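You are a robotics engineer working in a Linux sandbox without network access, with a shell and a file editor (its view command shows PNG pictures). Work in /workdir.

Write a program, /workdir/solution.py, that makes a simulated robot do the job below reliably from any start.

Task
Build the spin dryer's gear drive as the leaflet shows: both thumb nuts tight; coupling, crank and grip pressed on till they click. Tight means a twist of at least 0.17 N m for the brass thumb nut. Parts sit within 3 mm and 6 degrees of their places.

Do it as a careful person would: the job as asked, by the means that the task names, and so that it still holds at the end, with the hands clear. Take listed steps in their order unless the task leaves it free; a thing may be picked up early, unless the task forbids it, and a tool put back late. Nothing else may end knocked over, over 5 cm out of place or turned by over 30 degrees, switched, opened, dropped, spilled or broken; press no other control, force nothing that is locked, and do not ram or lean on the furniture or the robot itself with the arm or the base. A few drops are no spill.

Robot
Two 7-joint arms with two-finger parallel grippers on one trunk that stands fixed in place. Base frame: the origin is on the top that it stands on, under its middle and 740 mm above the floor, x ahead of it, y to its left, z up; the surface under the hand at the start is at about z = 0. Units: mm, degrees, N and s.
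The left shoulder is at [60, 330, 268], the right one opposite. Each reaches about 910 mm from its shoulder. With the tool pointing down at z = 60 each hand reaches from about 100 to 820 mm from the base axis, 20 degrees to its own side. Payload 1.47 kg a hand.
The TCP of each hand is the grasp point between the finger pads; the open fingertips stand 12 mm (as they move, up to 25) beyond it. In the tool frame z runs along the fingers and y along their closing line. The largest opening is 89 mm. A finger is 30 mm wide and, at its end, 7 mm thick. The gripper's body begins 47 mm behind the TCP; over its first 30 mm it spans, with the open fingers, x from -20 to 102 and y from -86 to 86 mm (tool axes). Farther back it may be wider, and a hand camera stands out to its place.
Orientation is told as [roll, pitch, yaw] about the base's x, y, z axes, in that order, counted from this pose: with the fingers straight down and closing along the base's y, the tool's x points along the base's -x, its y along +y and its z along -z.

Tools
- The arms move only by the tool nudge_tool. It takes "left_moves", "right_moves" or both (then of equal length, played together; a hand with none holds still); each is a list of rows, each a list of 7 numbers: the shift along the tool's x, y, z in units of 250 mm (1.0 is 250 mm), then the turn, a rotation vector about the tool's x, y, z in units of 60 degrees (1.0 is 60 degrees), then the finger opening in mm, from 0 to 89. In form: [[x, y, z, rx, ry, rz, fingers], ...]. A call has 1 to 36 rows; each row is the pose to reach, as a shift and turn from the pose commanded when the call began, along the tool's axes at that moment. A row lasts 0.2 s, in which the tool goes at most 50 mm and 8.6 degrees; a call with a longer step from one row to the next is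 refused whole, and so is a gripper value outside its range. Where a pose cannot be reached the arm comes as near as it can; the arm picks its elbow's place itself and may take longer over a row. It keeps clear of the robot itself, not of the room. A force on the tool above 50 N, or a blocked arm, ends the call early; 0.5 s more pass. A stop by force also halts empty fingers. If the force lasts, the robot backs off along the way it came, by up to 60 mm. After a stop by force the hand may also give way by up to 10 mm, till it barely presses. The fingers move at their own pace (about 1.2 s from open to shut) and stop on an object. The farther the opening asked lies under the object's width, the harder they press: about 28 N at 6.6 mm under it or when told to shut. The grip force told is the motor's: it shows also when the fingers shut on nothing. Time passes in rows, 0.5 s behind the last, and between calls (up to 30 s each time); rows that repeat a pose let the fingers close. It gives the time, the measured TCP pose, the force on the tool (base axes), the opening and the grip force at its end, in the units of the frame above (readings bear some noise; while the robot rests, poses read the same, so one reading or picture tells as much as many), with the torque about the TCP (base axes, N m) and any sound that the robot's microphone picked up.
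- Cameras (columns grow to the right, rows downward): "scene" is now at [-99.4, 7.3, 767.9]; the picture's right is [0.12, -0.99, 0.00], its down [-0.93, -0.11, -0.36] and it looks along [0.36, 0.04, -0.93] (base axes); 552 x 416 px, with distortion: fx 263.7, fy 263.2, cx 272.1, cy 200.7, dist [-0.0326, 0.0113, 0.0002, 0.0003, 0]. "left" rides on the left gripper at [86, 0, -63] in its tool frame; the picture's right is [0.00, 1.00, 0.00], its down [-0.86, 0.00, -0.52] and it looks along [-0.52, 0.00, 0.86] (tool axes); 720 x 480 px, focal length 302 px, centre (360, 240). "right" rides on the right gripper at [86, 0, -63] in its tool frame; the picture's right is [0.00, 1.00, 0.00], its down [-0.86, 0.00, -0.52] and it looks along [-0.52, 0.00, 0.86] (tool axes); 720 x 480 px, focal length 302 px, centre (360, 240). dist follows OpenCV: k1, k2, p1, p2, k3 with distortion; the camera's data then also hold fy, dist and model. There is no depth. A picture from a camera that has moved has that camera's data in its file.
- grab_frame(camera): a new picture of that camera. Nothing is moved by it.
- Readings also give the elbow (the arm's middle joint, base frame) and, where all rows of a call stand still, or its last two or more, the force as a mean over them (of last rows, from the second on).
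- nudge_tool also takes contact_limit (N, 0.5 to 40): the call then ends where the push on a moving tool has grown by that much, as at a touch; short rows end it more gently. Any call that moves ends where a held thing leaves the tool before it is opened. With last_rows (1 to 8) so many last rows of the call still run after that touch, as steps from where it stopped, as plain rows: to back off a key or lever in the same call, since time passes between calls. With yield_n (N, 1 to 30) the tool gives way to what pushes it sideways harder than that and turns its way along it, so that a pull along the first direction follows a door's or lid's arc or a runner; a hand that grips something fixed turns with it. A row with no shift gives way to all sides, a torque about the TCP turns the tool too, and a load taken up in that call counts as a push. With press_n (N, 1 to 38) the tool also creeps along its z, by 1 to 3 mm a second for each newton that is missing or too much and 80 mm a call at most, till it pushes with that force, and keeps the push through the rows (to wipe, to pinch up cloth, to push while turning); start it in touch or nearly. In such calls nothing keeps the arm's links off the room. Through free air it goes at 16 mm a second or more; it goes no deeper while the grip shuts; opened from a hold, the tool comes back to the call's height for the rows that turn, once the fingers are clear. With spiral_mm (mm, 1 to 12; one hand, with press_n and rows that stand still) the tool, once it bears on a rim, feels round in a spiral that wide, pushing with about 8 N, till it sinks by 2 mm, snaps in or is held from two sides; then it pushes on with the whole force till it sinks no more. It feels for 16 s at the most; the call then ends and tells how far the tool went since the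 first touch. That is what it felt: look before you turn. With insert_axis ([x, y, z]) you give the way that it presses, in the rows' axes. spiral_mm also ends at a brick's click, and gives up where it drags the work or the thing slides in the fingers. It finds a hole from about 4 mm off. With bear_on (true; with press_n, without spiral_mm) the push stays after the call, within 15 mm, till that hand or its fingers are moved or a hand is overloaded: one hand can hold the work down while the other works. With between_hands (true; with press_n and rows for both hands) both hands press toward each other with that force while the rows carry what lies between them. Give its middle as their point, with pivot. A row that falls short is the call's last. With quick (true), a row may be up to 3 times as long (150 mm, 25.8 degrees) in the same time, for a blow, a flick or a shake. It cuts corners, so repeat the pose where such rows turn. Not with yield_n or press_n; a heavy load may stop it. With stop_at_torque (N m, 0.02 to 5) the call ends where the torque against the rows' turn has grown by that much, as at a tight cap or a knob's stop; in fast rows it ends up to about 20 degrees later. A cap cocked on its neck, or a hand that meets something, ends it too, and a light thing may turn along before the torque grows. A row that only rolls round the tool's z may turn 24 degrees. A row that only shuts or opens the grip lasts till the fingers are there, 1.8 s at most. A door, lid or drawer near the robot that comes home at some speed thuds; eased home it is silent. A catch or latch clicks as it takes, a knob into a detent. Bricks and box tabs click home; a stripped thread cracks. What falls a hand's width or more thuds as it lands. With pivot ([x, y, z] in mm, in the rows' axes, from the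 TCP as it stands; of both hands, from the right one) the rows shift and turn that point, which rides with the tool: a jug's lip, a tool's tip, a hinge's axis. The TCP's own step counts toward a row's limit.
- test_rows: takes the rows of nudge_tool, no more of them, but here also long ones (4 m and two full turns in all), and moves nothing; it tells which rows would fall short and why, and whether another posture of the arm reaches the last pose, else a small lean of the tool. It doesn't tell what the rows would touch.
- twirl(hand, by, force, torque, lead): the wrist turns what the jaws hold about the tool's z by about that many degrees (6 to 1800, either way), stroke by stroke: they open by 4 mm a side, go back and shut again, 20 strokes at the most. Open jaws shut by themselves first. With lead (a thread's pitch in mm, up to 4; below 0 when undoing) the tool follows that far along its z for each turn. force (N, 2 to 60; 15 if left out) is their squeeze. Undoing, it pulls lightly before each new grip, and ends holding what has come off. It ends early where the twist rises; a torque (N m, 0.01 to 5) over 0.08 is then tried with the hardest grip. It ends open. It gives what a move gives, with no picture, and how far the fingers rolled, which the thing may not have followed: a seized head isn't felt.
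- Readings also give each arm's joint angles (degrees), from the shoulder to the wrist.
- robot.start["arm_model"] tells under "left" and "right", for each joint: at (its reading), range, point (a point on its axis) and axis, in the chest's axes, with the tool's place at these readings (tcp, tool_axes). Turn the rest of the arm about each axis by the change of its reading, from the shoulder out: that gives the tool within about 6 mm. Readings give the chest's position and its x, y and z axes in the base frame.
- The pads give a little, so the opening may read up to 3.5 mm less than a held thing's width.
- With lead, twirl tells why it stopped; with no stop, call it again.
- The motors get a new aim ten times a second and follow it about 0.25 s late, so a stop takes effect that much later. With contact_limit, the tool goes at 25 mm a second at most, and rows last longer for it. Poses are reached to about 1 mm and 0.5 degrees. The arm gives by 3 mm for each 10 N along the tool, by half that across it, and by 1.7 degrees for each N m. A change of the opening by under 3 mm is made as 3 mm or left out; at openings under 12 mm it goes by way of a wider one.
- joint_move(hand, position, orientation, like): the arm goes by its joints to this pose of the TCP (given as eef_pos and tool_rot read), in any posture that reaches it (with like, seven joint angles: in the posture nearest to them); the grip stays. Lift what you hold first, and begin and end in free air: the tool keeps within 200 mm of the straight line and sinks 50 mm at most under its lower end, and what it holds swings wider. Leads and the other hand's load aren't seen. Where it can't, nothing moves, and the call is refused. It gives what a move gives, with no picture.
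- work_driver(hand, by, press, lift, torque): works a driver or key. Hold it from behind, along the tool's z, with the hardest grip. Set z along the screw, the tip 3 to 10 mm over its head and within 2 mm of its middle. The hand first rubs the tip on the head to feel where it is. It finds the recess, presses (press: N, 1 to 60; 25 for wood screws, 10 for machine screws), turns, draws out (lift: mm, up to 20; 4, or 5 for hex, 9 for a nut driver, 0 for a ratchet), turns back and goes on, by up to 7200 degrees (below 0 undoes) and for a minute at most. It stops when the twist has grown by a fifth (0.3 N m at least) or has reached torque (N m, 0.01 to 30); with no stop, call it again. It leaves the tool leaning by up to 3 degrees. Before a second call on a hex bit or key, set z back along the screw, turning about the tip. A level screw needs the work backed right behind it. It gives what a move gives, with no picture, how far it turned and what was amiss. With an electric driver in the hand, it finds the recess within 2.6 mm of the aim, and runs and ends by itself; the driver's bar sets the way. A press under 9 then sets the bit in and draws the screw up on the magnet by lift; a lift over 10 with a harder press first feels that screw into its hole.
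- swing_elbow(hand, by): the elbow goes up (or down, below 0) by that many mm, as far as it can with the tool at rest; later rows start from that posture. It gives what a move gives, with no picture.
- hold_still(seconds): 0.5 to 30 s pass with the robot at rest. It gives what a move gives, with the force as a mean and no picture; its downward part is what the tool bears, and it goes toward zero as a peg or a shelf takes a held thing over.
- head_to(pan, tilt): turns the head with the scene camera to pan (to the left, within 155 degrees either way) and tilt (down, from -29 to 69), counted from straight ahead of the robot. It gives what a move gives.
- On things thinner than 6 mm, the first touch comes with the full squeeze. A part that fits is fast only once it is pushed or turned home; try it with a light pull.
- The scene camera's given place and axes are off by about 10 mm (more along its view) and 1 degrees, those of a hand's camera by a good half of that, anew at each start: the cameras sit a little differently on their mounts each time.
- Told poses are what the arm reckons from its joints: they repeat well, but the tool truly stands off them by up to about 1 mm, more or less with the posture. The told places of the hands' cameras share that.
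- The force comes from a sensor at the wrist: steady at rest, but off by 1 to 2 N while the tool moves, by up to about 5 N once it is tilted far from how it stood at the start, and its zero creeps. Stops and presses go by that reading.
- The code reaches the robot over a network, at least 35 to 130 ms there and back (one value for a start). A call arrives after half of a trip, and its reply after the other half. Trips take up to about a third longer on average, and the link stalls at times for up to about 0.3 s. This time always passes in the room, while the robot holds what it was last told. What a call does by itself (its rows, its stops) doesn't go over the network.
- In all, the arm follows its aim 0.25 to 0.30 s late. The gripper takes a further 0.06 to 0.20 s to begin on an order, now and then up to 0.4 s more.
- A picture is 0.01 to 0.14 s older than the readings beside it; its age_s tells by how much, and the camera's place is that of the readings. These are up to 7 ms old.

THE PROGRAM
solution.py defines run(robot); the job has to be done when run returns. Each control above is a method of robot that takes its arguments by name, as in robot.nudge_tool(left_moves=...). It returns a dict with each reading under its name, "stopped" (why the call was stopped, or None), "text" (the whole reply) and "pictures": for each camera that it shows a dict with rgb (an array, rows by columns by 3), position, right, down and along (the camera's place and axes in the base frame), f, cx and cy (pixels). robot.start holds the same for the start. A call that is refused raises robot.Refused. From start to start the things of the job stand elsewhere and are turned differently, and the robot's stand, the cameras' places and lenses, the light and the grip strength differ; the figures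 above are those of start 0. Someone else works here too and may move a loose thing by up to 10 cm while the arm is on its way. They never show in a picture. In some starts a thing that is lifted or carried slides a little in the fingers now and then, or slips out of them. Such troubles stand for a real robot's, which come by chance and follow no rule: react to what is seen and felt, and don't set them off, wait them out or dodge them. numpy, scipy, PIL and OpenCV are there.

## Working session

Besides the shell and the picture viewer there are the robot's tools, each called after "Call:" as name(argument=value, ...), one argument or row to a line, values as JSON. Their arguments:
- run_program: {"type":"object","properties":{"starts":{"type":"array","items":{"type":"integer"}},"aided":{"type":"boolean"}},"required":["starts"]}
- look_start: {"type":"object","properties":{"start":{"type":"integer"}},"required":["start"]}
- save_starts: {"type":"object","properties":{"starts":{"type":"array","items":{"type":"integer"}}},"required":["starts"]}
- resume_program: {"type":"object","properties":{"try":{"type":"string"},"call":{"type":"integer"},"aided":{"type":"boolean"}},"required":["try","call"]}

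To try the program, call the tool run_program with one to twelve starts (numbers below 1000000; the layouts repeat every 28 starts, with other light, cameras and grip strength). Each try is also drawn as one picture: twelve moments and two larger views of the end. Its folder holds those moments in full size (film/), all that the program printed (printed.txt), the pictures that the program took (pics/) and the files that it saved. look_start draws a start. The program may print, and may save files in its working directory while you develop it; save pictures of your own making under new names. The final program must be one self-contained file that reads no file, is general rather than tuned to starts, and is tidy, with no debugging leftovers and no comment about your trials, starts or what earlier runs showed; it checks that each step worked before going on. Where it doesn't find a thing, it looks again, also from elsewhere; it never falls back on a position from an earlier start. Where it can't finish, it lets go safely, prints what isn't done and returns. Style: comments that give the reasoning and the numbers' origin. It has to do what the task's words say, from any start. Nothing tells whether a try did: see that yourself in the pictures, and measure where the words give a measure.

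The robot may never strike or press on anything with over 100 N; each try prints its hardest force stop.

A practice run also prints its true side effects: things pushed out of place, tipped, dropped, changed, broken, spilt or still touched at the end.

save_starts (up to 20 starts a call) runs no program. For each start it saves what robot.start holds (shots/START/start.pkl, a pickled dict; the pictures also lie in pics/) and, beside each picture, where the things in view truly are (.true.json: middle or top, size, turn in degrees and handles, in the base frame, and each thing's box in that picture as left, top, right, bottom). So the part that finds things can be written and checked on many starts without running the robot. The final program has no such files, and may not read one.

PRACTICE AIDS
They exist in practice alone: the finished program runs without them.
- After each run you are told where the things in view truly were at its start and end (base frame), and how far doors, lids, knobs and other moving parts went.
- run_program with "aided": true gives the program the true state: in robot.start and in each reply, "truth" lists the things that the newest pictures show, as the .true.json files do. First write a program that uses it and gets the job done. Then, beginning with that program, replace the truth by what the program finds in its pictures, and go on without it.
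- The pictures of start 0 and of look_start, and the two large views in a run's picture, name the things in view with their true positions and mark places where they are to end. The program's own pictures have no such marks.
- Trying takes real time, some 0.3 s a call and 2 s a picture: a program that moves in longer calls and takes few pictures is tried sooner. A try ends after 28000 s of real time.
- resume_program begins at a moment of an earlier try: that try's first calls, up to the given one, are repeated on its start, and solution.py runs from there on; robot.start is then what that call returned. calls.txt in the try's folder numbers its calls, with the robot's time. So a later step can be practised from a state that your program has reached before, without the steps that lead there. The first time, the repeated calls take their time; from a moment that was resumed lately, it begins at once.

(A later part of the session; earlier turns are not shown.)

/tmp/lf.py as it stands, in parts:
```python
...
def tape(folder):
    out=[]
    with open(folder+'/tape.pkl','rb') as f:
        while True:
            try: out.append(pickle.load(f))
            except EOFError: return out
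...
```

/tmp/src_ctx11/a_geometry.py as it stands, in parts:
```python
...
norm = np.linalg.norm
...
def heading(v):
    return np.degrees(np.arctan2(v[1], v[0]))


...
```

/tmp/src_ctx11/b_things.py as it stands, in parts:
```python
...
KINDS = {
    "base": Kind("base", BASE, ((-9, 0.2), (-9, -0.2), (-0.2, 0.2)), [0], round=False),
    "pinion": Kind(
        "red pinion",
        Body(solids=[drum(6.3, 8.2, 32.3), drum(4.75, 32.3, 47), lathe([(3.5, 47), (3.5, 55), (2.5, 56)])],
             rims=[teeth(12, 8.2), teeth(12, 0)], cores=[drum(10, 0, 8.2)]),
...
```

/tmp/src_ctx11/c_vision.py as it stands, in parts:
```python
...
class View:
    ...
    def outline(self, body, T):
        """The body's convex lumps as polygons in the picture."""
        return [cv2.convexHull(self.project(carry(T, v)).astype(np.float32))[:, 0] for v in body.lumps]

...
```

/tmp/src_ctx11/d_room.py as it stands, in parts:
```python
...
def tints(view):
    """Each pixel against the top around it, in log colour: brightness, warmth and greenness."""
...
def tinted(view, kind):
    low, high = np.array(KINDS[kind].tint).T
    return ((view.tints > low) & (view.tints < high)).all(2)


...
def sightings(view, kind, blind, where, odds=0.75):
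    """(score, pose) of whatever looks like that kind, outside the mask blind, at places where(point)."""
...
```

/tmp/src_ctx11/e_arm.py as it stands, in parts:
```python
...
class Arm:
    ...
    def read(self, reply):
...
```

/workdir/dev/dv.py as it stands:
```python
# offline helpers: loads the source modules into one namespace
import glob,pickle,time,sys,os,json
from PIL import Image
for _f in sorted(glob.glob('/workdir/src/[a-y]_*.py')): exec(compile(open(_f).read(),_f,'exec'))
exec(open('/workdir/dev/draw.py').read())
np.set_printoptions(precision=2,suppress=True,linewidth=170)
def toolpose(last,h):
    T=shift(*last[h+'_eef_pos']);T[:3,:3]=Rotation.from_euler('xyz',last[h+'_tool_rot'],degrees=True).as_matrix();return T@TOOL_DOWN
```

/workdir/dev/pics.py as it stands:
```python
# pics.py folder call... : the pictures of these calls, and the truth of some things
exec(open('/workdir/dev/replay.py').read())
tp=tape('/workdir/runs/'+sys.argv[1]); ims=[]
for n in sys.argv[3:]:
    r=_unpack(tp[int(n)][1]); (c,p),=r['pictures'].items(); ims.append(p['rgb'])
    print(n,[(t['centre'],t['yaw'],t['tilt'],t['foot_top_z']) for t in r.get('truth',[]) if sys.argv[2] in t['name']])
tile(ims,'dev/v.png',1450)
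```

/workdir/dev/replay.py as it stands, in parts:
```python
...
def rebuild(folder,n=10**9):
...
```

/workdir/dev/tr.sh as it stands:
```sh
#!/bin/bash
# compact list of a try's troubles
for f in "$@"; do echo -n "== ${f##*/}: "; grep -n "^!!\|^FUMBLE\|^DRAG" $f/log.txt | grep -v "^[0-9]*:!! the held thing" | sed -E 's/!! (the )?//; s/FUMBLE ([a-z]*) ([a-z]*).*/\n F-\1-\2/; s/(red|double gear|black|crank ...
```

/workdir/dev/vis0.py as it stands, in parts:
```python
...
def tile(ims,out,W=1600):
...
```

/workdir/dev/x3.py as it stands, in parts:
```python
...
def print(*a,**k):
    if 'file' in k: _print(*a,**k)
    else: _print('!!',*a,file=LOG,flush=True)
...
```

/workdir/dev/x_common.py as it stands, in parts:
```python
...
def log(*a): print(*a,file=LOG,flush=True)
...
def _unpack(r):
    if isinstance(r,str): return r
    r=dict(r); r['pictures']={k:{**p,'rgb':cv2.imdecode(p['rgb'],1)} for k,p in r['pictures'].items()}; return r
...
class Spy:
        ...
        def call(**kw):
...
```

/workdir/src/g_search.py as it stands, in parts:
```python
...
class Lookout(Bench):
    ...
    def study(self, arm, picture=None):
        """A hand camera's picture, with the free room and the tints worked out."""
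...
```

Call:
run_program(
  starts=[159,160,161,162,163,164,165,166,167,168,169,170],
  aided=true,
)

```text
start 159: the program ran to its end; ended at 1165 s after 567 calls; force stops 0; side effects: none; picture: runs/041_start159/film.png
truly, at the start (base frame, mm): red pinion middle [236.0, -111.0, 28.0], turned 142.0 degrees; white double gear middle [40.0, 128.0, 16.0], turned -156.0 degrees; black spacer middle [108.0, -135.0, 7.0], turned 125.0 degrees; yellow crank gear middle [89.0, 36.0, 31.0], turned 30.0 degrees; silver bridge plate middle [355.0, -153.0, 18.0], turned -40.0 degrees; brass thumb nut middle [497.0, -208.0, 7.0], turned -45.0 degrees; brass thumb nut middle [345.0, 98.0, 7.0], turned 78.0 degrees; green coupling middle [270.0, -216.0, 8.0], turned 53.0 degrees; grey crank middle [74.0, -215.0, 11.0], turned 114.0 degrees; black crank grip middle [439.0, -73.0, 11.0], turned 122.0 degrees; yellow spares bin middle [563.0, -429.0, 35.0], turned -63.0 degrees; gear drive leaflet middle [483.0, 182.0, 133.0], turned -65.0 degrees; bridge rest middle [357.0, -155.0, 7.0], turned -40.0 degrees; yellow spares bin middle [740.0, -297.0, 35.0], turned -57.0 degrees
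truly, at the end (base frame, mm): red pinion middle [234.0, -10.0, 40.0], turned 173.0 degrees; white double gear middle [216.0, 19.0, 28.0], turned 4.0 degrees; yellow crank gear middle [197.0, 50.0, 54.0], turned -60.0 degrees; silver bridge plate middle [213.0, 24.0, 48.0], turned -59.0 degrees; brass thumb nut middle [259.0, -51.0, 58.0], turned 88.0 degrees; brass thumb nut middle [167.0, 99.0, 58.0], turned 108.0 degrees; green coupling middle [234.0, -10.0, 68.0], turned 130.0 degrees; grey crank middle [183.0, 77.0, 93.0], turned -62.0 degrees; black crank grip middle [168.0, 105.0, 105.0], turned -128.0 degrees; gear drive leaflet middle [483.0, 182.0, 133.0], turned -65.0 degrees; bridge rest middle [349.0, -165.0, 7.0], turned -39.0 degrees
done: 10 troubles 4 cpu 112

start 160: the program ran to its end; ended at 1126 s after 615 calls; force stops 0; side effects: none; picture: runs/041_start160/film.png
truly, at the start (base frame, mm): red pinion middle [381.0, 110.0, 28.0], turned 69.0 degrees; white double gear middle [175.0, 162.0, 16.0], turned 33.0 degrees; black spacer middle [165.0, 84.0, 7.0], turned -3.0 degrees; yellow crank gear middle [114.0, 1.0, 31.0], turned -158.0 degrees; silver bridge plate middle [221.0, -305.0, 18.0], turned -96.0 degrees; brass thumb nut middle [58.0, -239.0, 7.0], turned 124.0 degrees; brass thumb nut middle [67.0, 126.0, 7.0], turned -170.0 degrees; green coupling middle [346.0, 39.0, 8.0], turned 81.0 degrees; grey crank middle [145.0, -203.0, 11.0], turned -3.0 degrees; black crank grip middle [-58.0, -84.0, 11.0], turned -31.0 degrees; gear drive leaflet middle [514.0, -47.0, 133.0], turned -94.0 degrees; bridge rest middle [220.0, -307.0, 7.0], turned -96.0 degrees; yellow spares bin middle [414.0, -612.0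, 35.0], turned -98.0 degrees
truly, at the end (base frame, mm): red pinion middle [214.0, -66.0, 40.0], turned 50.0 degrees; white double gear middle [218.0, -32.0, 28.0], turned -62.0 degrees; yellow crank gear middle [224.0, 4.0, 54.0], turned 80.0 degrees; silver bridge plate middle [220.0, -26.0, 48.0], turned -98.0 degrees; brass thumb nut middle [233.0, 61.0, 58.0], turned -96.0 degrees; brass thumb nut middle [206.0, -113.0, 58.0], turned 80.0 degrees; green coupling middle [214.0, -66.0, 68.0], turned 5.0 degrees; grey crank middle [230.0, 35.0, 92.0], turned -100.0 degrees; black crank grip middle [236.0, 67.0, 103.0], turned 178.0 degrees; gear drive leaflet middle [514.0, -47.0, 133.0], turned -94.0 degrees; yellow spares bin middle [353.0, 520.0, 35.0], turned -96.0 degrees; yellow spares bin middle [569.0, 478.0, 35.0], turned -101.0 degrees; bridge rest middle [221.0, -308.0, 7.0], turned -96.0 degrees
done: 10 troubles 0 cpu 110

start 161: the program ran to its end; ended at 1189 s after 633 calls; force stops 0; side effects: none; picture: runs/041_start161/film.png
truly, at the start (base frame, mm): red pinion middle [76.0, -76.0, 28.0], turned 165.0 degrees; white double gear middle [416.0, -217.0, 16.0], turned 76.0 degrees; black spacer middle [472.0, -305.0, 7.0], turned 42.0 degrees; yellow crank gear middle [203.0, -372.0, 31.0], turned 132.0 degrees; silver bridge plate middle [378.0, -537.0, 18.0], turned -103.0 degrees; brass thumb nut middle [317.0, -155.0, 7.0], turned 146.0 degrees; brass thumb nut middle [283.0, -699.0, 7.0], turned -5.0 degrees; green coupling middle [212.0, -624.0, 8.0], turned -86.0 degrees; grey crank middle [271.0, -521.0, 11.0], turned 85.0 degrees; black crank grip middle [509.0, -538.0, 11.0], turned -72.0 degrees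; gear drive leaflet middle [621.0, -244.0, 133.0], turned -87.0 degrees; yellow spares bin middle [340.0, 257.0, 35.0], turned -84.0 degrees
truly, at the end (base frame, mm): white double gear middle [321.0, -311.0, 28.0], turned 152.0 degrees; black spacer middle [319.0, -275.0, 17.0], turned -95.0 degrees; yellow crank gear middle [319.0, -274.0, 54.0], turned -27.0 degrees; silver bridge plate middle [322.0, -305.0, 48.0], turned -87.0 degrees; brass thumb nut middle [326.0, -392.0, 58.0], turned 19.0 degrees; brass thumb nut middle [316.0, -217.0, 58.0], turned -157.0 degrees; green coupling middle [323.0, -345.0, 67.0], turned 86.0 degrees; grey crank middle [318.0, -243.0, 93.0], turned -87.0 degrees; black crank grip middle [316.0, -211.0, 104.0], turned -120.0 degrees; gear drive leaflet middle [621.0, -244.0, 133.0], turned -87.0 degrees; bridge rest middle [377.0, -539.0, 7.0], turned -103.0 degrees; yellow spares bin middle [560.0, 259.0, 35.0], turned -89.0 degrees
done: 10 troubles 6 cpu 122

start 162: the program ran to its end; ended at 1274 s after 706 calls; force stops 0; side effects: none; picture: runs/041_start162/film.png
truly, at the start (base frame, mm): red pinion middle [111.0, -60.0, 28.0], turned 79.0 degrees; white double gear middle [-44.0, 177.0, 16.0], turned -83.0 degrees; black spacer middle [264.0, -152.0, 7.0], turned -60.0 degrees; yellow crank gear middle [124.0, 128.0, 31.0], turned 33.0 degrees; silver bridge plate middle [394.0, -169.0, 18.0], turned -76.0 degrees; brass thumb nut middle [297.0, 98.0, 7.0], turned -108.0 degrees; brass thumb nut middle [321.0, -360.0, 7.0], turned 63.0 degrees; green coupling middle [227.0, -229.0, 8.0], turned -9.0 degrees; grey crank middle [178.0, -164.0, 11.0], turned 7.0 degrees; black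 crank grip middle [350.0, -1.0, 11.0], turned -121.0 degrees; yellow spares bin middle [642.0, -421.0, 35.0], turned -56.0 degrees; yellow spares bin middle [800.0, -267.0, 35.0], turned -50.0 degrees; gear drive leaflet middle [544.0, 90.0, 133.0], turned -38.0 degrees; bridge rest middle [395.0, -171.0, 7.0], turned -76.0 degrees
truly, at the end (base frame, mm): white double gear middle [241.0, -20.0, 28.0], turned 99.0 degrees; yellow crank gear middle [219.0, 9.0, 54.0], turned 128.0 degrees; silver bridge plate middle [238.0, -14.0, 48.0], turned -51.0 degrees; brass thumb nut middle [182.0, 54.0, 58.0], turned 153.0 degrees; brass thumb nut middle [293.0, -83.0, 58.0], turned 102.0 degrees; green coupling middle [263.0, -46.0, 67.0], turned 51.0 degrees; grey crank middle [200.0, 34.0, 93.0], turned -52.0 degrees; black crank grip middle [180.0, 59.0, 104.0], turned -158.0 degrees; gear drive leaflet middle [544.0, 90.0, 133.0], turned -38.0 degrees; bridge rest middle [395.0, -171.0, 7.0], turned -76.0 degrees
done: 10 troubles 0 cpu 111

start 163: the program ran to its end; ended at 1073 s after 540 calls; force stops 0; side effects: none; picture: runs/041_start163/film.png
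truly, at the start (base frame, mm): red pinion middle [141.0, 178.0, 28.0], turned 46.0 degrees; white double gear middle [327.0, 356.0, 16.0], turned 157.0 degrees; black spacer middle [369.0, 127.0, 7.0], turned 14.0 degrees; yellow crank gear middle [528.0, 215.0, 31.0], turned 169.0 degrees; silver bridge plate middle [262.0, -210.0, 18.0], turned -76.0 degrees; brass thumb nut middle [360.0, 64.0, 7.0], turned -121.0 degrees; brass thumb nut middle [211.0, -50.0, 7.0], turned 74.0 degrees; green coupling middle [149.0, 101.0, 8.0], turned 53.0 degrees; grey crank middle [103.0, 27.0, 11.0], turned -76.0 degrees; black crank grip middle [183.0, -141.0, 11.0], turned -113.0 degrees; gear drive leaflet middle [538.0, -73.0, 133.0], turned -98.0 degrees; bridge rest middle [262.0, -213.0, 7.0], turned -76.0 degrees
truly, at the end (base frame, mm): red pinion middle [259.0, 47.0, 40.0], turned 47.0 degrees; white double gear middle [267.0, 79.0, 28.0], turned 34.0 degrees; yellow crank gear middle [276.0, 115.0, 54.0], turned 139.0 degrees; silver bridge plate middle [269.0, 85.0, 48.0], turned -103.0 degrees; brass thumb nut middle [289.0, 171.0, 58.0], turned -32.0 degrees; brass thumb nut middle [248.0, 0.0, 58.0], turned 17.0 degrees; green coupling middle [259.0, 47.0, 67.0], turned -122.0 degrees; grey crank middle [283.0, 145.0, 93.0], turned -104.0 degrees; black crank grip middle [291.0, 176.0, 104.0], turned -108.0 degrees; yellow spares bin middle [447.0, 619.0, 35.0], turned -100.0 degrees; gear drive leaflet middle [538.0, -73.0, 133.0], turned -98.0 degrees; yellow spares bin middle [659.0, 558.0, 35.0], turned -105.0 degrees; bridge rest middle [263.0, -213.0, 7.0], turned -75.0 degrees
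done: 10 troubles 1 cpu 90

start 164: the program ran to its end; ended at 1111 s after 581 calls; force stops 0; side effects: none; picture: runs/041_start164/film.png
truly, at the start (base frame, mm): red pinion middle [118.0, 183.0, 28.0], turned -18.0 degrees; white double gear middle [113.0, 71.0, 16.0], turned -71.0 degrees; black spacer middle [335.0, -170.0, 7.0], turned -74.0 degrees; yellow crank gear middle [271.0, 129.0, 31.0], turned 68.0 degrees; silver bridge plate middle [255.0, -354.0, 18.0], turned -129.0 degrees; brass thumb nut middle [349.0, 69.0, 7.0], turned -113.0 degrees; brass thumb nut middle [368.0, -60.0, 7.0], turned 41.0 degrees; green coupling middle [320.0, -125.0, 8.0], turned 176.0 degrees; grey crank middle [48.0, -197.0, 11.0], turned -95.0 degrees; black crank grip middle [123.0, 0.0, 11.0], turned -176.0 degrees; gear drive leaflet middle [519.0, -137.0, 133.0], turned -104.0 degrees; bridge rest middle [253.0, -356.0, 7.0], turned -129.0 degrees; yellow spares bin middle [393.0, -653.0, 35.0], turned -100.0 degrees; yellow spares bin middle [173.0, -631.0, 35.0], turned -106.0 degrees
truly, at the end (base frame, mm): red pinion middle [213.0, -99.0, 40.0], turned -106.0 degrees; white double gear middle [220.0, -66.0, 28.0], turned 123.0 degrees; yellow crank gear middle [227.0, -31.0, 54.0], turned -164.0 degrees; silver bridge plate middle [221.0, -61.0, 48.0], turned -101.0 degrees; brass thumb nut middle [205.0, -146.0, 58.0], turned -106.0 degrees; brass thumb nut middle [237.0, 26.0, 58.0], turned 165.0 degrees; green coupling middle [213.0, -99.0, 68.0], turned 60.0 degrees; grey crank middle [232.0, -1.0, 93.0], turned -99.0 degrees; black crank grip middle [238.0, 31.0, 105.0], turned -53.0 degrees; gear drive leaflet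 middle [519.0, -137.0, 133.0], turned -104.0 degrees; bridge rest middle [253.0, -356.0, 7.0], turned -129.0 degrees
done: 10 troubles 3 cpu 113

start 165: the program ran to its end; ended at 920 s after 491 calls; force stops 0; side effects: none; picture: runs/041_start165/film.png
truly, at the start (base frame, mm): red pinion middle [136.0, 165.0, 28.0], turned 12.0 degrees; white double gear middle [221.0, 316.0, 16.0], turned -175.0 degrees; black spacer middle [147.0, 17.0, 7.0], turned 30.0 degrees; yellow crank gear middle [394.0, 305.0, 31.0], turned -154.0 degrees; silver bridge plate middle [290.0, -165.0, 18.0], turned -94.0 degrees; brass thumb nut middle [324.0, 57.0, 7.0], turned -170.0 degrees; brass thumb nut middle [211.0, 233.0, 7.0], turned 39.0 degrees; green coupling middle [381.0, -236.0, 8.0], turned 57.0 degrees; grey crank middle [195.0, -318.0, 11.0], turned 98.0 degrees; black crank grip middle [207.0, -103.0, 11.0], turned 116.0 degrees; gear drive leaflet middle [547.0, 146.0, 133.0], turned -93.0 degrees; bridge rest middle [290.0, -168.0, 7.0], turned -94.0 degrees
truly, at the end (base frame, mm): red pinion middle [226.0, 35.0, 40.0], turned -173.0 degrees; white double gear middle [229.0, 68.0, 28.0], turned 68.0 degrees; yellow crank gear middle [231.0, 105.0, 54.0], turned -157.0 degrees; silver bridge plate middle [229.0, 74.0, 48.0], turned -94.0 degrees; brass thumb nut middle [235.0, 162.0, 58.0], turned 65.0 degrees; brass thumb nut middle [224.0, -13.0, 58.0], turned 8.0 degrees; green coupling middle [226.0, 35.0, 68.0], turned -175.0 degrees; grey crank middle [233.0, 136.0, 93.0], turned -95.0 degrees; black crank grip middle [236.0, 168.0, 104.0], turned -35.0 degrees; gear drive leaflet middle [547.0, 146.0, 133.0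], turned -93.0 degrees; bridge rest middle [289.0, -168.0, 7.0], turned -94.0 degrees
done: 10 troubles 2 cpu 84

start 166: the program ran to its end; ended at 1104 s after 569 calls; force stops 0; side effects: none; picture: runs/041_start166/film.png
truly, at the start (base frame, mm): red pinion middle [103.0, -165.0, 28.0], turned -77.0 degrees; white double gear middle [329.0, -14.0, 16.0], turned -58.0 degrees; black spacer middle [541.0, -255.0, 7.0], turned 76.0 degrees; yellow crank gear middle [225.0, -171.0, 31.0], turned -156.0 degrees; silver bridge plate middle [330.0, -443.0, 18.0], turned -78.0 degrees; brass thumb nut middle [460.0, -371.0, 7.0], turned 49.0 degrees; brass thumb nut middle [454.0, -439.0, 7.0], turned 89.0 degrees; green coupling middle [531.0, -510.0, 8.0], turned -114.0 degrees; grey crank middle [166.0, -536.0, 11.0], turned -139.0 degrees; black crank grip middle [253.0, -361.0, 11.0], turned 120.0 degrees; gear drive leaflet middle [671.0, -143.0, 133.0], turned -83.0 degrees
truly, at the end (base frame, mm): white double gear middle [366.0, -254.0, 28.0], turned 133.0 degrees; yellow crank gear middle [360.0, -218.0, 54.0], turned -142.0 degrees; silver bridge plate middle [365.0, -249.0, 48.0], turned -82.0 degrees; brass thumb nut middle [354.0, -161.0, 58.0], turned 84.0 degrees; brass thumb nut middle [376.0, -335.0, 58.0], turned -164.0 degrees; green coupling middle [370.0, -288.0, 68.0], turned -64.0 degrees; grey crank middle [356.0, -188.0, 93.0], turned -82.0 degrees; black crank grip middle [352.0, -156.0, 104.0], turned 128.0 degrees; gear drive leaflet middle [671.0, -143.0, 133.0], turned -83.0 degrees; bridge rest middle [331.0, -445.0, 7.0], turned -78.0 degrees
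done: 10 troubles 0 cpu 83

start 167: the program ran to its end; ended at 765 s after 335 calls; force stops 0; side effects: none; picture: runs/041_start167/film.png
truly, at the start (base frame, mm): red pinion middle [209.0, -347.0, 28.0], turned 143.0 degrees; white double gear middle [559.0, -95.0, 16.0], turned -93.0 degrees; black spacer middle [354.0, -95.0, 7.0], turned 132.0 degrees; yellow crank gear middle [396.0, -394.0, 31.0], turned 64.0 degrees; silver bridge plate middle [333.0, -648.0, 18.0], turned -101.0 degrees; brass thumb nut middle [187.0, -602.0, 7.0], turned -114.0 degrees; brass thumb nut middle [368.0, -196.0, 7.0], turned 179.0 degrees; green coupling middle [353.0, -501.0, 8.0], turned 35.0 degrees; grey crank middle [272.0, -505.0, 11.0], turned 119.0 degrees; black crank grip middle [94.0, -734.0, 11.0], turned -81.0 degrees; yellow spares bin middle [417.0, 198.0, 35.0], turned -94.0 degrees; bridge rest middle [333.0, -651.0, 7.0], turned -101.0 degrees; yellow spares bin middle [291.0, -925.0, 35.0], turned -102.0 degrees
truly, at the end (base frame, mm): red pinion middle [697.0, -90.0, 7.0], turned 119.0 degrees; white double gear middle [559.0, -95.0, 16.0], turned -93.0 degrees; black spacer middle [354.0, -95.0, 7.0], turned 132.0 degrees; yellow crank gear middle [396.0, -394.0, 31.0], turned 64.0 degrees; brass thumb nut middle [368.0, -196.0, 7.0], turned 179.0 degrees; green coupling middle [353.0, -501.0, 8.0], turned 35.0 degrees; yellow spares bin middle [634.0, 162.0, 35.0], turned -99.0 degrees; yellow spares bin middle [417.0, 198.0, 35.0], turned -94.0 degrees; gear drive leaflet middle [588.0, -392.0, 133.0], turned -94.0 degrees
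done: 0 troubles 16 cpu 149

start 168: the program ran to its end; ended at 547 s after 280 calls; force stops 0; side effects: none; picture: runs/041_start168/film.png
truly, at the start (base frame, mm): red pinion middle [354.0, 391.0, 28.0], turned 146.0 degrees; white double gear middle [301.0, 190.0, 16.0], turned 124.0 degrees; black spacer middle [138.0, 193.0, 7.0], turned 121.0 degrees; yellow crank gear middle [236.0, 384.0, 31.0], turned 52.0 degrees; silver bridge plate middle [215.0, -46.0, 18.0], turned -96.0 degrees; brass thumb nut middle [139.0, 134.0, 7.0], turned -155.0 degrees; brass thumb nut middle [102.0, 18.0, 7.0], turned 108.0 degrees; green coupling middle [327.0, 48.0, 8.0], turned -68.0 degrees; grey crank middle [37.0, 119.0, 11.0], turned 80.0 degrees; black crank grip middle [281.0, -231.0, 11.0], turned -77.0 degrees; gear drive leaflet middle [499.0, 139.0, 133.0], turned -85.0 degrees; bridge rest middle [214.0, -48.0, 7.0], turned -96.0 degrees; yellow spares bin middle [489.0, 737.0, 35.0], turned -93.0 degrees; yellow spares bin middle [269.0, 751.0, 35.0], turned -88.0 degrees
truly, at the end (base frame, mm): red pinion middle [208.0, 152.0, 40.0], turned 54.0 degrees; white double gear middle [209.0, 185.0, 28.0], turned 21.0 degrees; yellow crank gear middle [210.0, 222.0, 54.0], turned -20.0 degrees; silver bridge plate middle [215.0, -44.0, 18.0], turned -96.0 degrees; brass thumb nut middle [139.0, 134.0, 7.0], turned -155.0 degrees; brass thumb nut middle [102.0, 18.0, 7.0], turned 108.0 degrees; green coupling middle [327.0, 48.0, 8.0], turned -68.0 degrees; grey crank middle [37.0, 119.0, 11.0], turned 80.0 degrees; black crank grip middle [281.0, -231.0, 11.0], turned -77.0 degrees; bridge rest middle [215.0, -46.0,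 7.0], turned -96.0 degrees; yellow spares bin middle [260.0, -379.0, 35.0], turned -96.0 degrees; yellow spares bin middle [480.0, -363.0, 35.0], turned -90.0 degrees; gear drive leaflet middle [499.0, 139.0, 133.0], turned -85.0 degrees
done: 4 troubles 15 cpu 102

start 169: the program ran to its end; ended at 1063 s after 523 calls; force stops 0; side effects: none; picture: runs/041_start169/film.png
truly, at the start (base frame, mm): red pinion middle [210.0, 21.0, 28.0], turned 56.0 degrees; white double gear middle [392.0, -36.0, 16.0], turned -170.0 degrees; black spacer middle [493.0, -64.0, 7.0], turned -14.0 degrees; yellow crank gear middle [209.0, -224.0, 31.0], turned -54.0 degrees; silver bridge plate middle [458.0, -390.0, 18.0], turned -115.0 degrees; brass thumb nut middle [223.0, -70.0, 7.0], turned -159.0 degrees; brass thumb nut middle [402.0, -582.0, 7.0], turned -51.0 degrees; green coupling middle [308.0, -539.0, 8.0], turned 175.0 degrees; grey crank middle [223.0, -392.0, 11.0], turned 142.0 degrees; black crank grip middle [245.0, -672.0, 11.0], turned -25.0 degrees; gear drive leaflet middle [646.0, -358.0, 133.0], turned -86.0 degrees; bridge rest middle [457.0, -393.0, 7.0], turned -115.0 degrees
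truly, at the end (base frame, mm): white double gear middle [347.0, -275.0, 28.0], turned -108.0 degrees; yellow crank gear middle [345.0, -237.0, 54.0], turned 29.0 degrees; silver bridge plate middle [347.0, -267.0, 48.0], turned -87.0 degrees; brass thumb nut middle [342.0, -180.0, 59.0], turned -111.0 degrees; grey crank middle [345.0, -205.0, 92.0], turned -90.0 degrees; black crank grip middle [345.0, -173.0, 103.0], turned 132.0 degrees; bridge rest middle [457.0, -393.0, 7.0], turned -115.0 degrees; gear drive leaflet middle [646.0, -358.0, 133.0], turned -86.0 degrees
done: 10 troubles 4 cpu 88

start 170: the program ran to its end; ended at 1308 s after 679 calls; force stops 0; side effects: none; picture: runs/041_start170/film.png
truly, at the start (base frame, mm): white double gear middle [398.0, -92.0, 16.0], turned 24.0 degrees; black spacer middle [399.0, -8.0, 7.0], turned -98.0 degrees; yellow crank gear middle [235.0, 43.0, 31.0], turned 91.0 degrees; silver bridge plate middle [289.0, -434.0, 18.0], turned -93.0 degrees; brass thumb nut middle [360.0, -279.0, 7.0], turned 177.0 degrees; brass thumb nut middle [332.0, -189.0, 7.0], turned 67.0 degrees; green coupling middle [211.0, -325.0, 8.0], turned -1.0 degrees; grey crank middle [96.0, -83.0, 11.0], turned -78.0 degrees; black crank grip middle [170.0, -147.0, 11.0], turned 3.0 degrees; gear drive leaflet middle [576.0, -123.0, 133.0], turned -96.0 degrees; bridge rest middle [289.0, -436.0, 7.0], turned -93.0 degrees; yellow spares bin middle [461.0, -752.0, 35.0], turned -96.0 degrees; yellow spares bin middle [241.0, -744.0, 35.0], turned -102.0 degrees
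truly, at the end (base frame, mm): white double gear middle [254.0, -177.0, 28.0], turned 38.0 degrees; black spacer middle [259.0, -141.0, 17.0], turned -20.0 degrees; yellow crank gear middle [259.0, -140.0, 54.0], turned -101.0 degrees; silver bridge plate middle [255.0, -170.0, 48.0], turned -97.0 degrees; brass thumb nut middle [244.0, -258.0, 58.0], turned 20.0 degrees; brass thumb nut middle [266.0, -83.0, 58.0], turned 47.0 degrees; green coupling middle [250.0, -210.0, 68.0], turned 163.0 degrees; grey crank middle [263.0, -108.0, 92.0], turned -98.0 degrees; black crank grip middle [268.0, -76.0, 103.0], turned -42.0 degrees; gear drive leaflet middle [576.0, -123.0, 133.0], turned -96.0 degrees; bridge rest middle [289.0, -436.0, 7.0], turned -93.0 degrees
done: 10 troubles 1 cpu 115
```

```bash
cd /workdir; dev/tr.sh runs/041_* | cut -c1-900; grep -n -v "^#" runs/041_start168/log.txt | sed -n '/TAKE bridge/,$p' | head -30 | cut -c1-200
```

```text
== 041_start159: 191:yellow gone;250:bridge slipped;270:bridge otherwise;569:crank slipped;
== 041_start160: 
== 041_start161: 66:right arm stop the held thing left the tool;67:pinion slipped;105:right arm stop the held thing left the tool;106:pinion slipped;160:right arm stop the held thing left the tool;161:pinion slipped;
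== 041_start162: 
== 041_start163: 579:right arm finds no free way;
== 041_start164: 154:spacer gone;599:crank grip gone;626:DRAG grip;633:crank grip otherwise;
== 041_start165: 75:white slipped;98:white gone;
== 041_start166: 
== 041_start167: 80:right arm stop the held thing left the tool;81:pinion slipped;108:left arm finds no free way;123:right arm stop the arm was blocked (arm near the other arm);140:right arm stop the held thing left the tool;141:pinion slipped;159:DRAG pinion;174:there is no room to look from several sides;186:DRAG pinion;200:there is no room to look from several sides;212:DRAG pinion;226:there is no room to look from several sides;238:DRAG pinion;252:there is no room to look from several sides;264:DRAG pinion;278:there is no room to look from several sides;290:DRAG pinion;304:there is no room to look from several sides;316:DRAG pinion;330:there is no room to look from several sides;342:DRAG pinion;356:there is no room to look from several sides;368:DRAG pinion;386:DRAG pinion;401:there is no room to look from several sides;413:DRAG pinion;427:there is no room to look from several sides;
== 041_start168: 244:bridge gone;263:bridge otherwise;270:bridge otherwise;277:bridge otherwise;285:right hand stop the force on the tool changed by as much as was as;292:bridge otherwise;299:bridge otherwise;309:bridge gone;322:bridge otherwise;332:bridge otherwise;342:bridge gone;356:bridge otherwise;366:bridge otherwise;373:bridge gone;386:bridge otherwise;
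== 041_start169: 82:white gone;492:left arm stop the held thing left the tool;493:crank slipped;583:crank grip otherwise;
== 041_start170: 674:crank grip gone;
238:TAKE bridge right [ 0.   0.  26.6] lean 0 rate 11.3 cpu 74
243:  seen bridge None d [0. 0.] m0.12 TRUTH d[-12.3 -16.  -14.5] y-96.0 t0 z[14.0, 21.0]
244:!! the silver bridge plate is not where it was
247:SEARCH
255:  found base[209. 192.] bridge[218.  45.] nut[100.  19.] nut[138. 134.] coupling[327.  49.] crank[ 23. 150.]t90 grip[ 284. -248.]t90
256:TAKE bridge right [ 0.   0.  26.6] lean 0 rate 9.4 cpu 78
262:  seen bridge [219.1  16.6   0. ] y84.1 t0.0 d [  1.1 -27.9] m0.43 TRUTH d[  4.1  62.6 -14.5] y-96.0 t0 z[14.0, 21.0]
263:!! the silver bridge plate lies otherwise than it seemed
265:TAKE bridge right [ 0.   0.  26.6] lean 0 rate 10.2 cpu 80
269:  seen bridge [220.3  31.5   0. ] y-95.9 t0.0 d [ 1.1 14.8] m0.40 TRUTH d[  5.3  77.5 -14.5] y-96.0 t0 z[14.0, 21.0]
270:!! the silver bridge plate lies otherwise than it seemed
272:TAKE bridge right [ 0.   0.  26.6] lean 0 rate 14.7 cpu 81
276:  seen bridge [219.1  14.3   0. ] y-95.9 t0.0 d [ -1.1 -17.2] m0.40 TRUTH d[  4.1  60.3 -14.5] y-96.0 t0 z[14.0, 21.0]
277:!! the silver bridge plate lies otherwise than it seemed
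279:TAKE bridge right [ 0.   0.  26.6] lean 0 rate 13.9 cpu 82
283:  seen bridge [219.2  15.7   0. ] y-95.9 t0.0 d [0.  1.4] m0.40 TRUTH d[  4.2  61.7 -14.5] y-96.0 t0 z[14.0, 21.0]
285:!! the right hand did not get there: stopped in row 18 (right hand): the force on the tool changed by as much as was asked; the commanded pose now lies on the row's line, as far along as the tool 
287:TAKE bridge right [ 0.   0.  26.6] lean 0 rate 10.2 cpu 83
291:  seen bridge [220.4  34.5   0. ] y-95.8 t0.0 d [ 1.2 18.8] m0.39 TRUTH d[  5.4  78.5 -14.5] y-96.0 t0 z[14.0, 21.0]
292:!! the silver bridge plate lies otherwise than it seemed
294:TAKE bridge right [ 0.   0.  26.6] lean 0 rate 9.9 cpu 84
298:  seen bridge [213.  -39.8   0. ] y-95.8 t0.0 d [ -7.4 -74.4] m0.47 TRUTH d[ -2.    4.2 -14.5] y-96.0 t0 z[14.0, 21.0]
299:!! the silver bridge plate lies otherwise than it seemed
301:TAKE bridge right [ 0.   0.  26.6] lean 0 rate 12.0 cpu 85
305:  seen bridge [212.7 -49.7   0. ] y-95.8 t0.0 d [-0.2 -9.8] m0.41 TRUTH d[ -2.3  -5.7 -14.5] y-96.0 t0 z[14.0, 21.0]
308:  seen bridge None d [0. 0.] m0.11 TRUTH d[ -2.3  -5.7 -14.5] y-96.0 t0 z[14.0, 21.0]
309:!! the silver bridge plate is not where it was
312:SEARCH
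313:  found base[209. 192.] bridge[209. -82.] nut[100.  19.] nut[138. 134.] coupling[327.  49.] crank[ 23. 150.]t90 grip[ 284. -248.]t90
314:TAKE bridge left [ 0.   0.  26.6] lean 0 rate 17.0 cpu 87
```

```bash
cd /workdir && grep -n -v "^#" runs/041_start168/log.txt | head -4 | cut -c1-400; ls runs/041_start168 | grep bridge_seen.png | tr '\n' ' '; sed -n '244,256p' runs/041_start168/log.txt | grep grab; n=$(ls runs/041_start168 | grep bridge_seen.png | head -2 | cut -c1-3 | tr '\n' ' '); python3 dev/pics.py 041_start168 bridge $n
```

```text
3:SEARCH
31:  found base[208. 192.] pinion[353. 388.] white[301. 189.] spacer[136. 193.] yellow[234. 384.] bridge[203. -62.] nut[100.  19.] nut[138. 134.] coupling[327.  49.] crank[ 23. 150.]t90 grip[ 284. -248.]t90
49:TAKE pinion left [ 0.   0.  39.5] lean 0 rate 13.8 cpu 48
55:  seen pinion [353.5 390.7   0. ] y-3.6 t0.0 d [0.  2.3] m0.58 TRUTH d[-0.5 -0.3  0. ] y146.0 t0 z[0.0, 56.0]
189_bridge_seen.png 203_bridge_seen.png 207_bridge_seen.png 211_bridge_seen.png 215_bridge_seen.png 220_bridge_seen.png 224_bridge_seen.png 228_bridge_seen.png 230_bridge_seen.png 238_bridge_seen.png 245_bridge_seen.png 249_bridge_seen.png 251_bridge_seen.png 260_bridge_seen.png 267_bridge_seen.png 271_bridge_seen.png 279_bridge_seen.png #191 grab_ camera=right 
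#196 grab_ camera=left 
#198 grab_ camera=left 
189 [([215.0, -46.0, 18.0], -96.0, 0, [14.0, 21.0]), ([214.0, -48.0, 7.0], -96.0, 0, [0.0, 14.0])]
203 [([215.0, -46.0, 18.0], -96.0, 0, [14.0, 21.0]), ([214.0, -48.0, 7.0], -96.0, 0, [0.0, 14.0])]
```

View /workdir/dev/v.png

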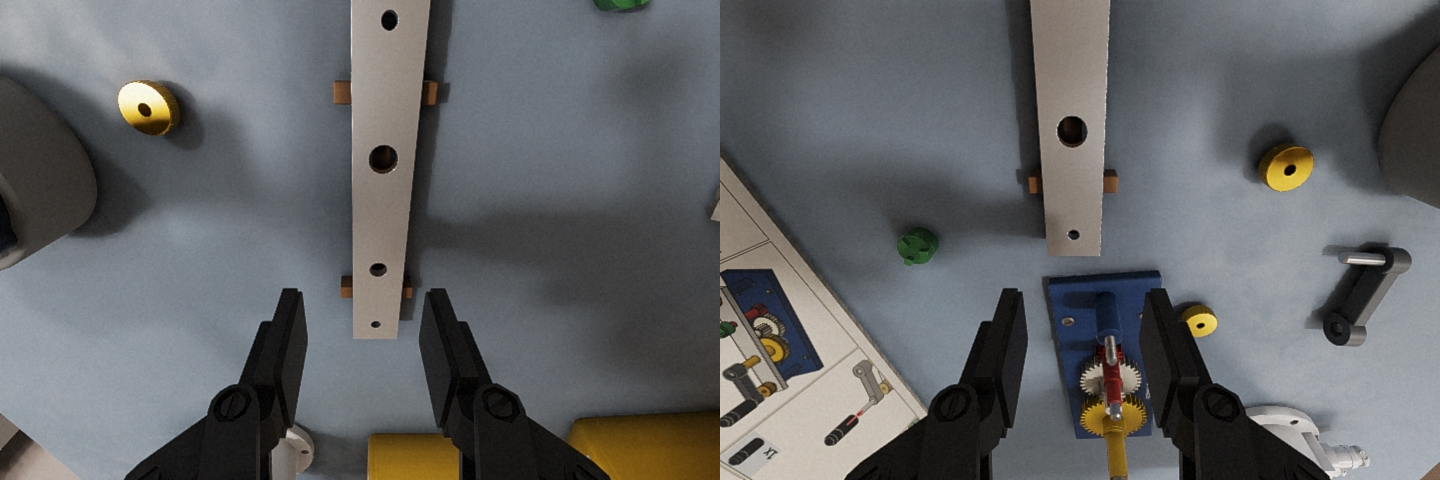

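```bash
cd /workdir && cat > dev/g18.py <<'EOF'
# g18.py run key call... : sightings of a kind in these pictures
exec(open('/workdir/dev/replay.py').read())
f,key=sys.argv[1:3]; b=rebuild(f,30); tp=tape('/workdir/runs/'+f); ims=[]
def view_at(n,c=None):
    for name,r in tp[:n][::-1]:
        if not isinstance(r,str) and 'left_eef_pos' in r: break
    if n==0: r=tp[0][1]
    for a in b.arms.values(): a.read(r)
    r=_unpack(tp[n][1]); c=c or list(r['pictures'])[0]; return b.study(b.arms[c],r['pictures'][c])
for n in sys.argv[3:]:
    v=view_at(0,n) if n in('left','right') else view_at(int(n))
    found=sightings(v,key,v.blind,lambda p:norm(p-v.eye)<680)
    print(n,[(round(s,2),T[:3,3].round(),round(heading(T[:,0]))) for s,T in found])
    im=v.rgb.copy(); m=tinted(v,key); im[m]=im[m]//2+np.uint8([120,0,120]); im[v.blind]//=3
    for s,T in found:
        for p in v.outline(KINDS[key].body,T): cv2.polylines(im,[np.int32(p)],True,(255,255,0))
    ims.append(im)
tile(ims,'dev/v.png',1450)
EOF
sed -n '3,31p' runs/041_start168/log.txt | grep grab; python3 dev/g18.py 041_start168 bridge right 191 196 198
```

```text
#5 grab_ camera=right 
#7 grab_ camera=left 
#9 grab_ camera=right 
#14 grab_ camera=right 
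#18 grab_ camera=left 
#21 grab_ camera=right 
#24 grab_ camera=right 
#26 grab_ camera=left 
#29 grab_ camera=left 
right [(0.2, array([ 669., -293.,   14.]), -91)]
191 []
196 [(0.24, array([ 203., -113.,    0.]), 84)]
198 [(0.27, array([218.,  45.,   0.]), 84)]
```

View /workdir/dev/v.png

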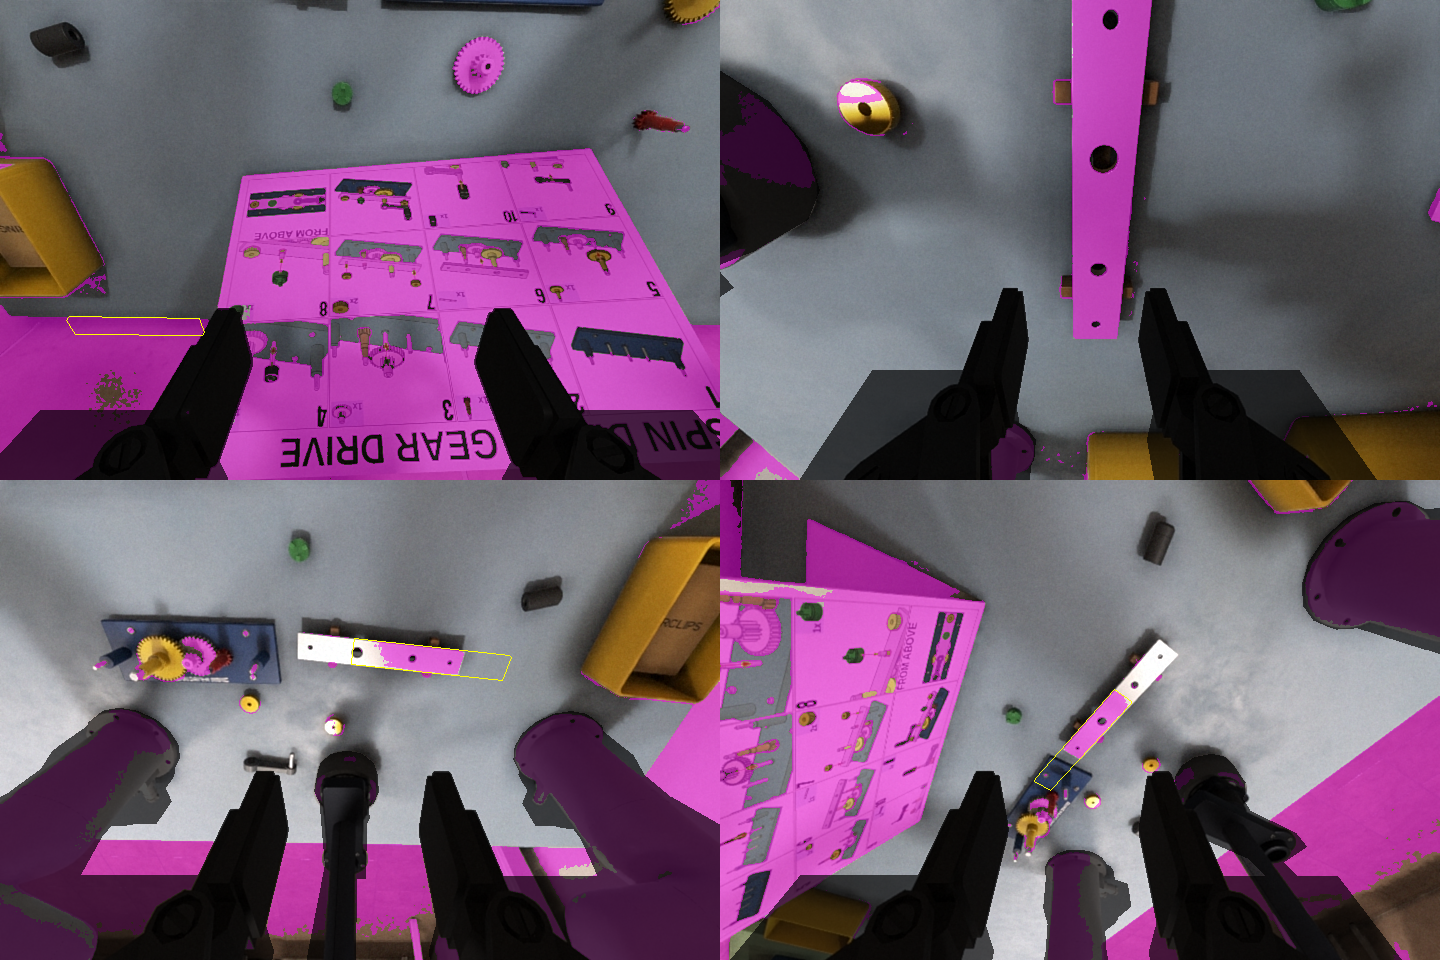

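```bash
cd /workdir && cat > /tmp/c.py <<'EOF'
import sys; sys.argv=['','041_start168','bridge']
exec(open('dev/g18.py').read().split('for n in sys.argv[3:]')[0])
v=view_at(196)
for x in range(300,470,12): y=int(158+(x-300)*0.105); print(x,v.rgb[y,x],v.tints[y,x],v.top[y,x], v.rgb[y+50,x])
for n in (5,7,9,14,18):
    v=view_at(n); print(n,[(round(s,2),T[:3,3].round(),round(heading(T[:,0]))) for s,T in sightings(v,key,v.blind,lambda p:norm(p-v.eye)<680)])
EOF
python3 /tmp/c.py; grep -l "sightings" dev/*.py | tr '\n' ' '
```

```text
300 [254 249 243] [0.6  0.09 0.01] False [161 163 166]
312 [254 251 246] [0.59 0.08 0.02] False [153 154 160]
324 [252 253 248] [0.56 0.07 0.02] False [160 162 167]
336 [255 255 254] [0.57 0.06 0.01] False [171 169 176]
348 [253 252 249] [0.6  0.06 0.02] False [163 164 167]
360 [255 250 247] [0.63 0.08 0.01] False [139 142 148]
372 [246 232 226] [ 0.63  0.13 -0.  ] False [119 119 123]
384 [225 211 203] [ 0.6   0.14 -0.01] False [129 129 135]
396 [221 206 200] [ 0.6   0.14 -0.  ] False [155 158 163]
408 [209 195 189] [ 0.53  0.15 -0.01] False [160 161 169]
420 [206 194 185] [ 0.48  0.16 -0.  ] False [160 162 166]
432 [208 194 189] [ 0.42  0.16 -0.  ] False [152 156 160]
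444 [213 200 191] [ 0.36  0.18 -0.  ] False [155 159 167]
456 [209 195 187] [ 0.32  0.17 -0.  ] False [159 165 171]
468 [122 124 132] [-0.12 -0.   -0.  ] True [155 161 169]
5 []
7 []
9 [(0.27, array([ 199., -122.,    0.]), -96)]
14 [(0.17, array([-197.,  129.,   14.]), -91)]
18 [(0.22, array([148., 934.,  -0.]), -1)]
dev/g13.py dev/g16.py dev/g18.py dev/g5.py dev/m8.py dev/p3.py dev/s1.py dev/x3.py 
```

```bash
cd /workdir && cat > dev/mkviews.py <<'EOF'
# cache the survey pictures of aided runs as studied views with their truth
exec(open('/workdir/dev/replay.py').read())
os.makedirs('/tmp/views',exist_ok=True)
for f in sorted(glob.glob('/workdir/runs/*/tape.pkl'))[int(sys.argv[1])::2]:
    f=f.split('/')[-2]
    if os.path.exists(f'/tmp/views/{f}.pkl'): continue
    L=open(f'/workdir/runs/{f}/log.txt').read().split('TAKE')[0]; ns=[int(l.split()[0][1:]) for l in L.split('\n') if 'grab_' in l and 'scene' not in l]
    tp=tape('/workdir/runs/'+f)
    if not tp[0][1].get('truth') or not ns: continue
    b=rebuild(f,ns[-1]+1); out=[]
    for n,c in [(0,'left'),(0,'right')]+[(n,None) for n in ns]:
        r=next(r for name,r in tp[:max(n,1)][::-1] if not isinstance(r,str) and 'left_eef_pos' in r)
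        for a in b.arms.values(): a.read(r)
        r=_unpack(tp[n][1]); c=c or list(r['pictures'])[0]; v=b.study(b.arms[c],r['pictures'][c])
        out.append((n or c,cv2.imencode('.png',v.rgb)[1],v.pose,v.tool,v.f,v.centre,np.packbits(v.blind),np.packbits(v.top)))
    truth={}
    for name,r in tp[:ns[-1]+1]:
        if not isinstance(r,str):
            for t in r.get('truth') or []: truth[t['name'],tuple(np.round(np.array(t['centre'])/20))]=t
    pickle.dump((out,list(truth.values()),b.room.edges),open(f'/tmp/views/{f}.pkl','wb'))
EOF
export OMP_NUM_THREADS=1 OPENBLAS_NUM_THREADS=1; (python3 dev/mkviews.py 0 & python3 dev/mkviews.py 1; wait) 2>&1 | tail; ls /tmp/views | wc -l; df -h /workdir | tail -1
```

```text
54
/dev/vda        252G   16G   66G  20% /
```

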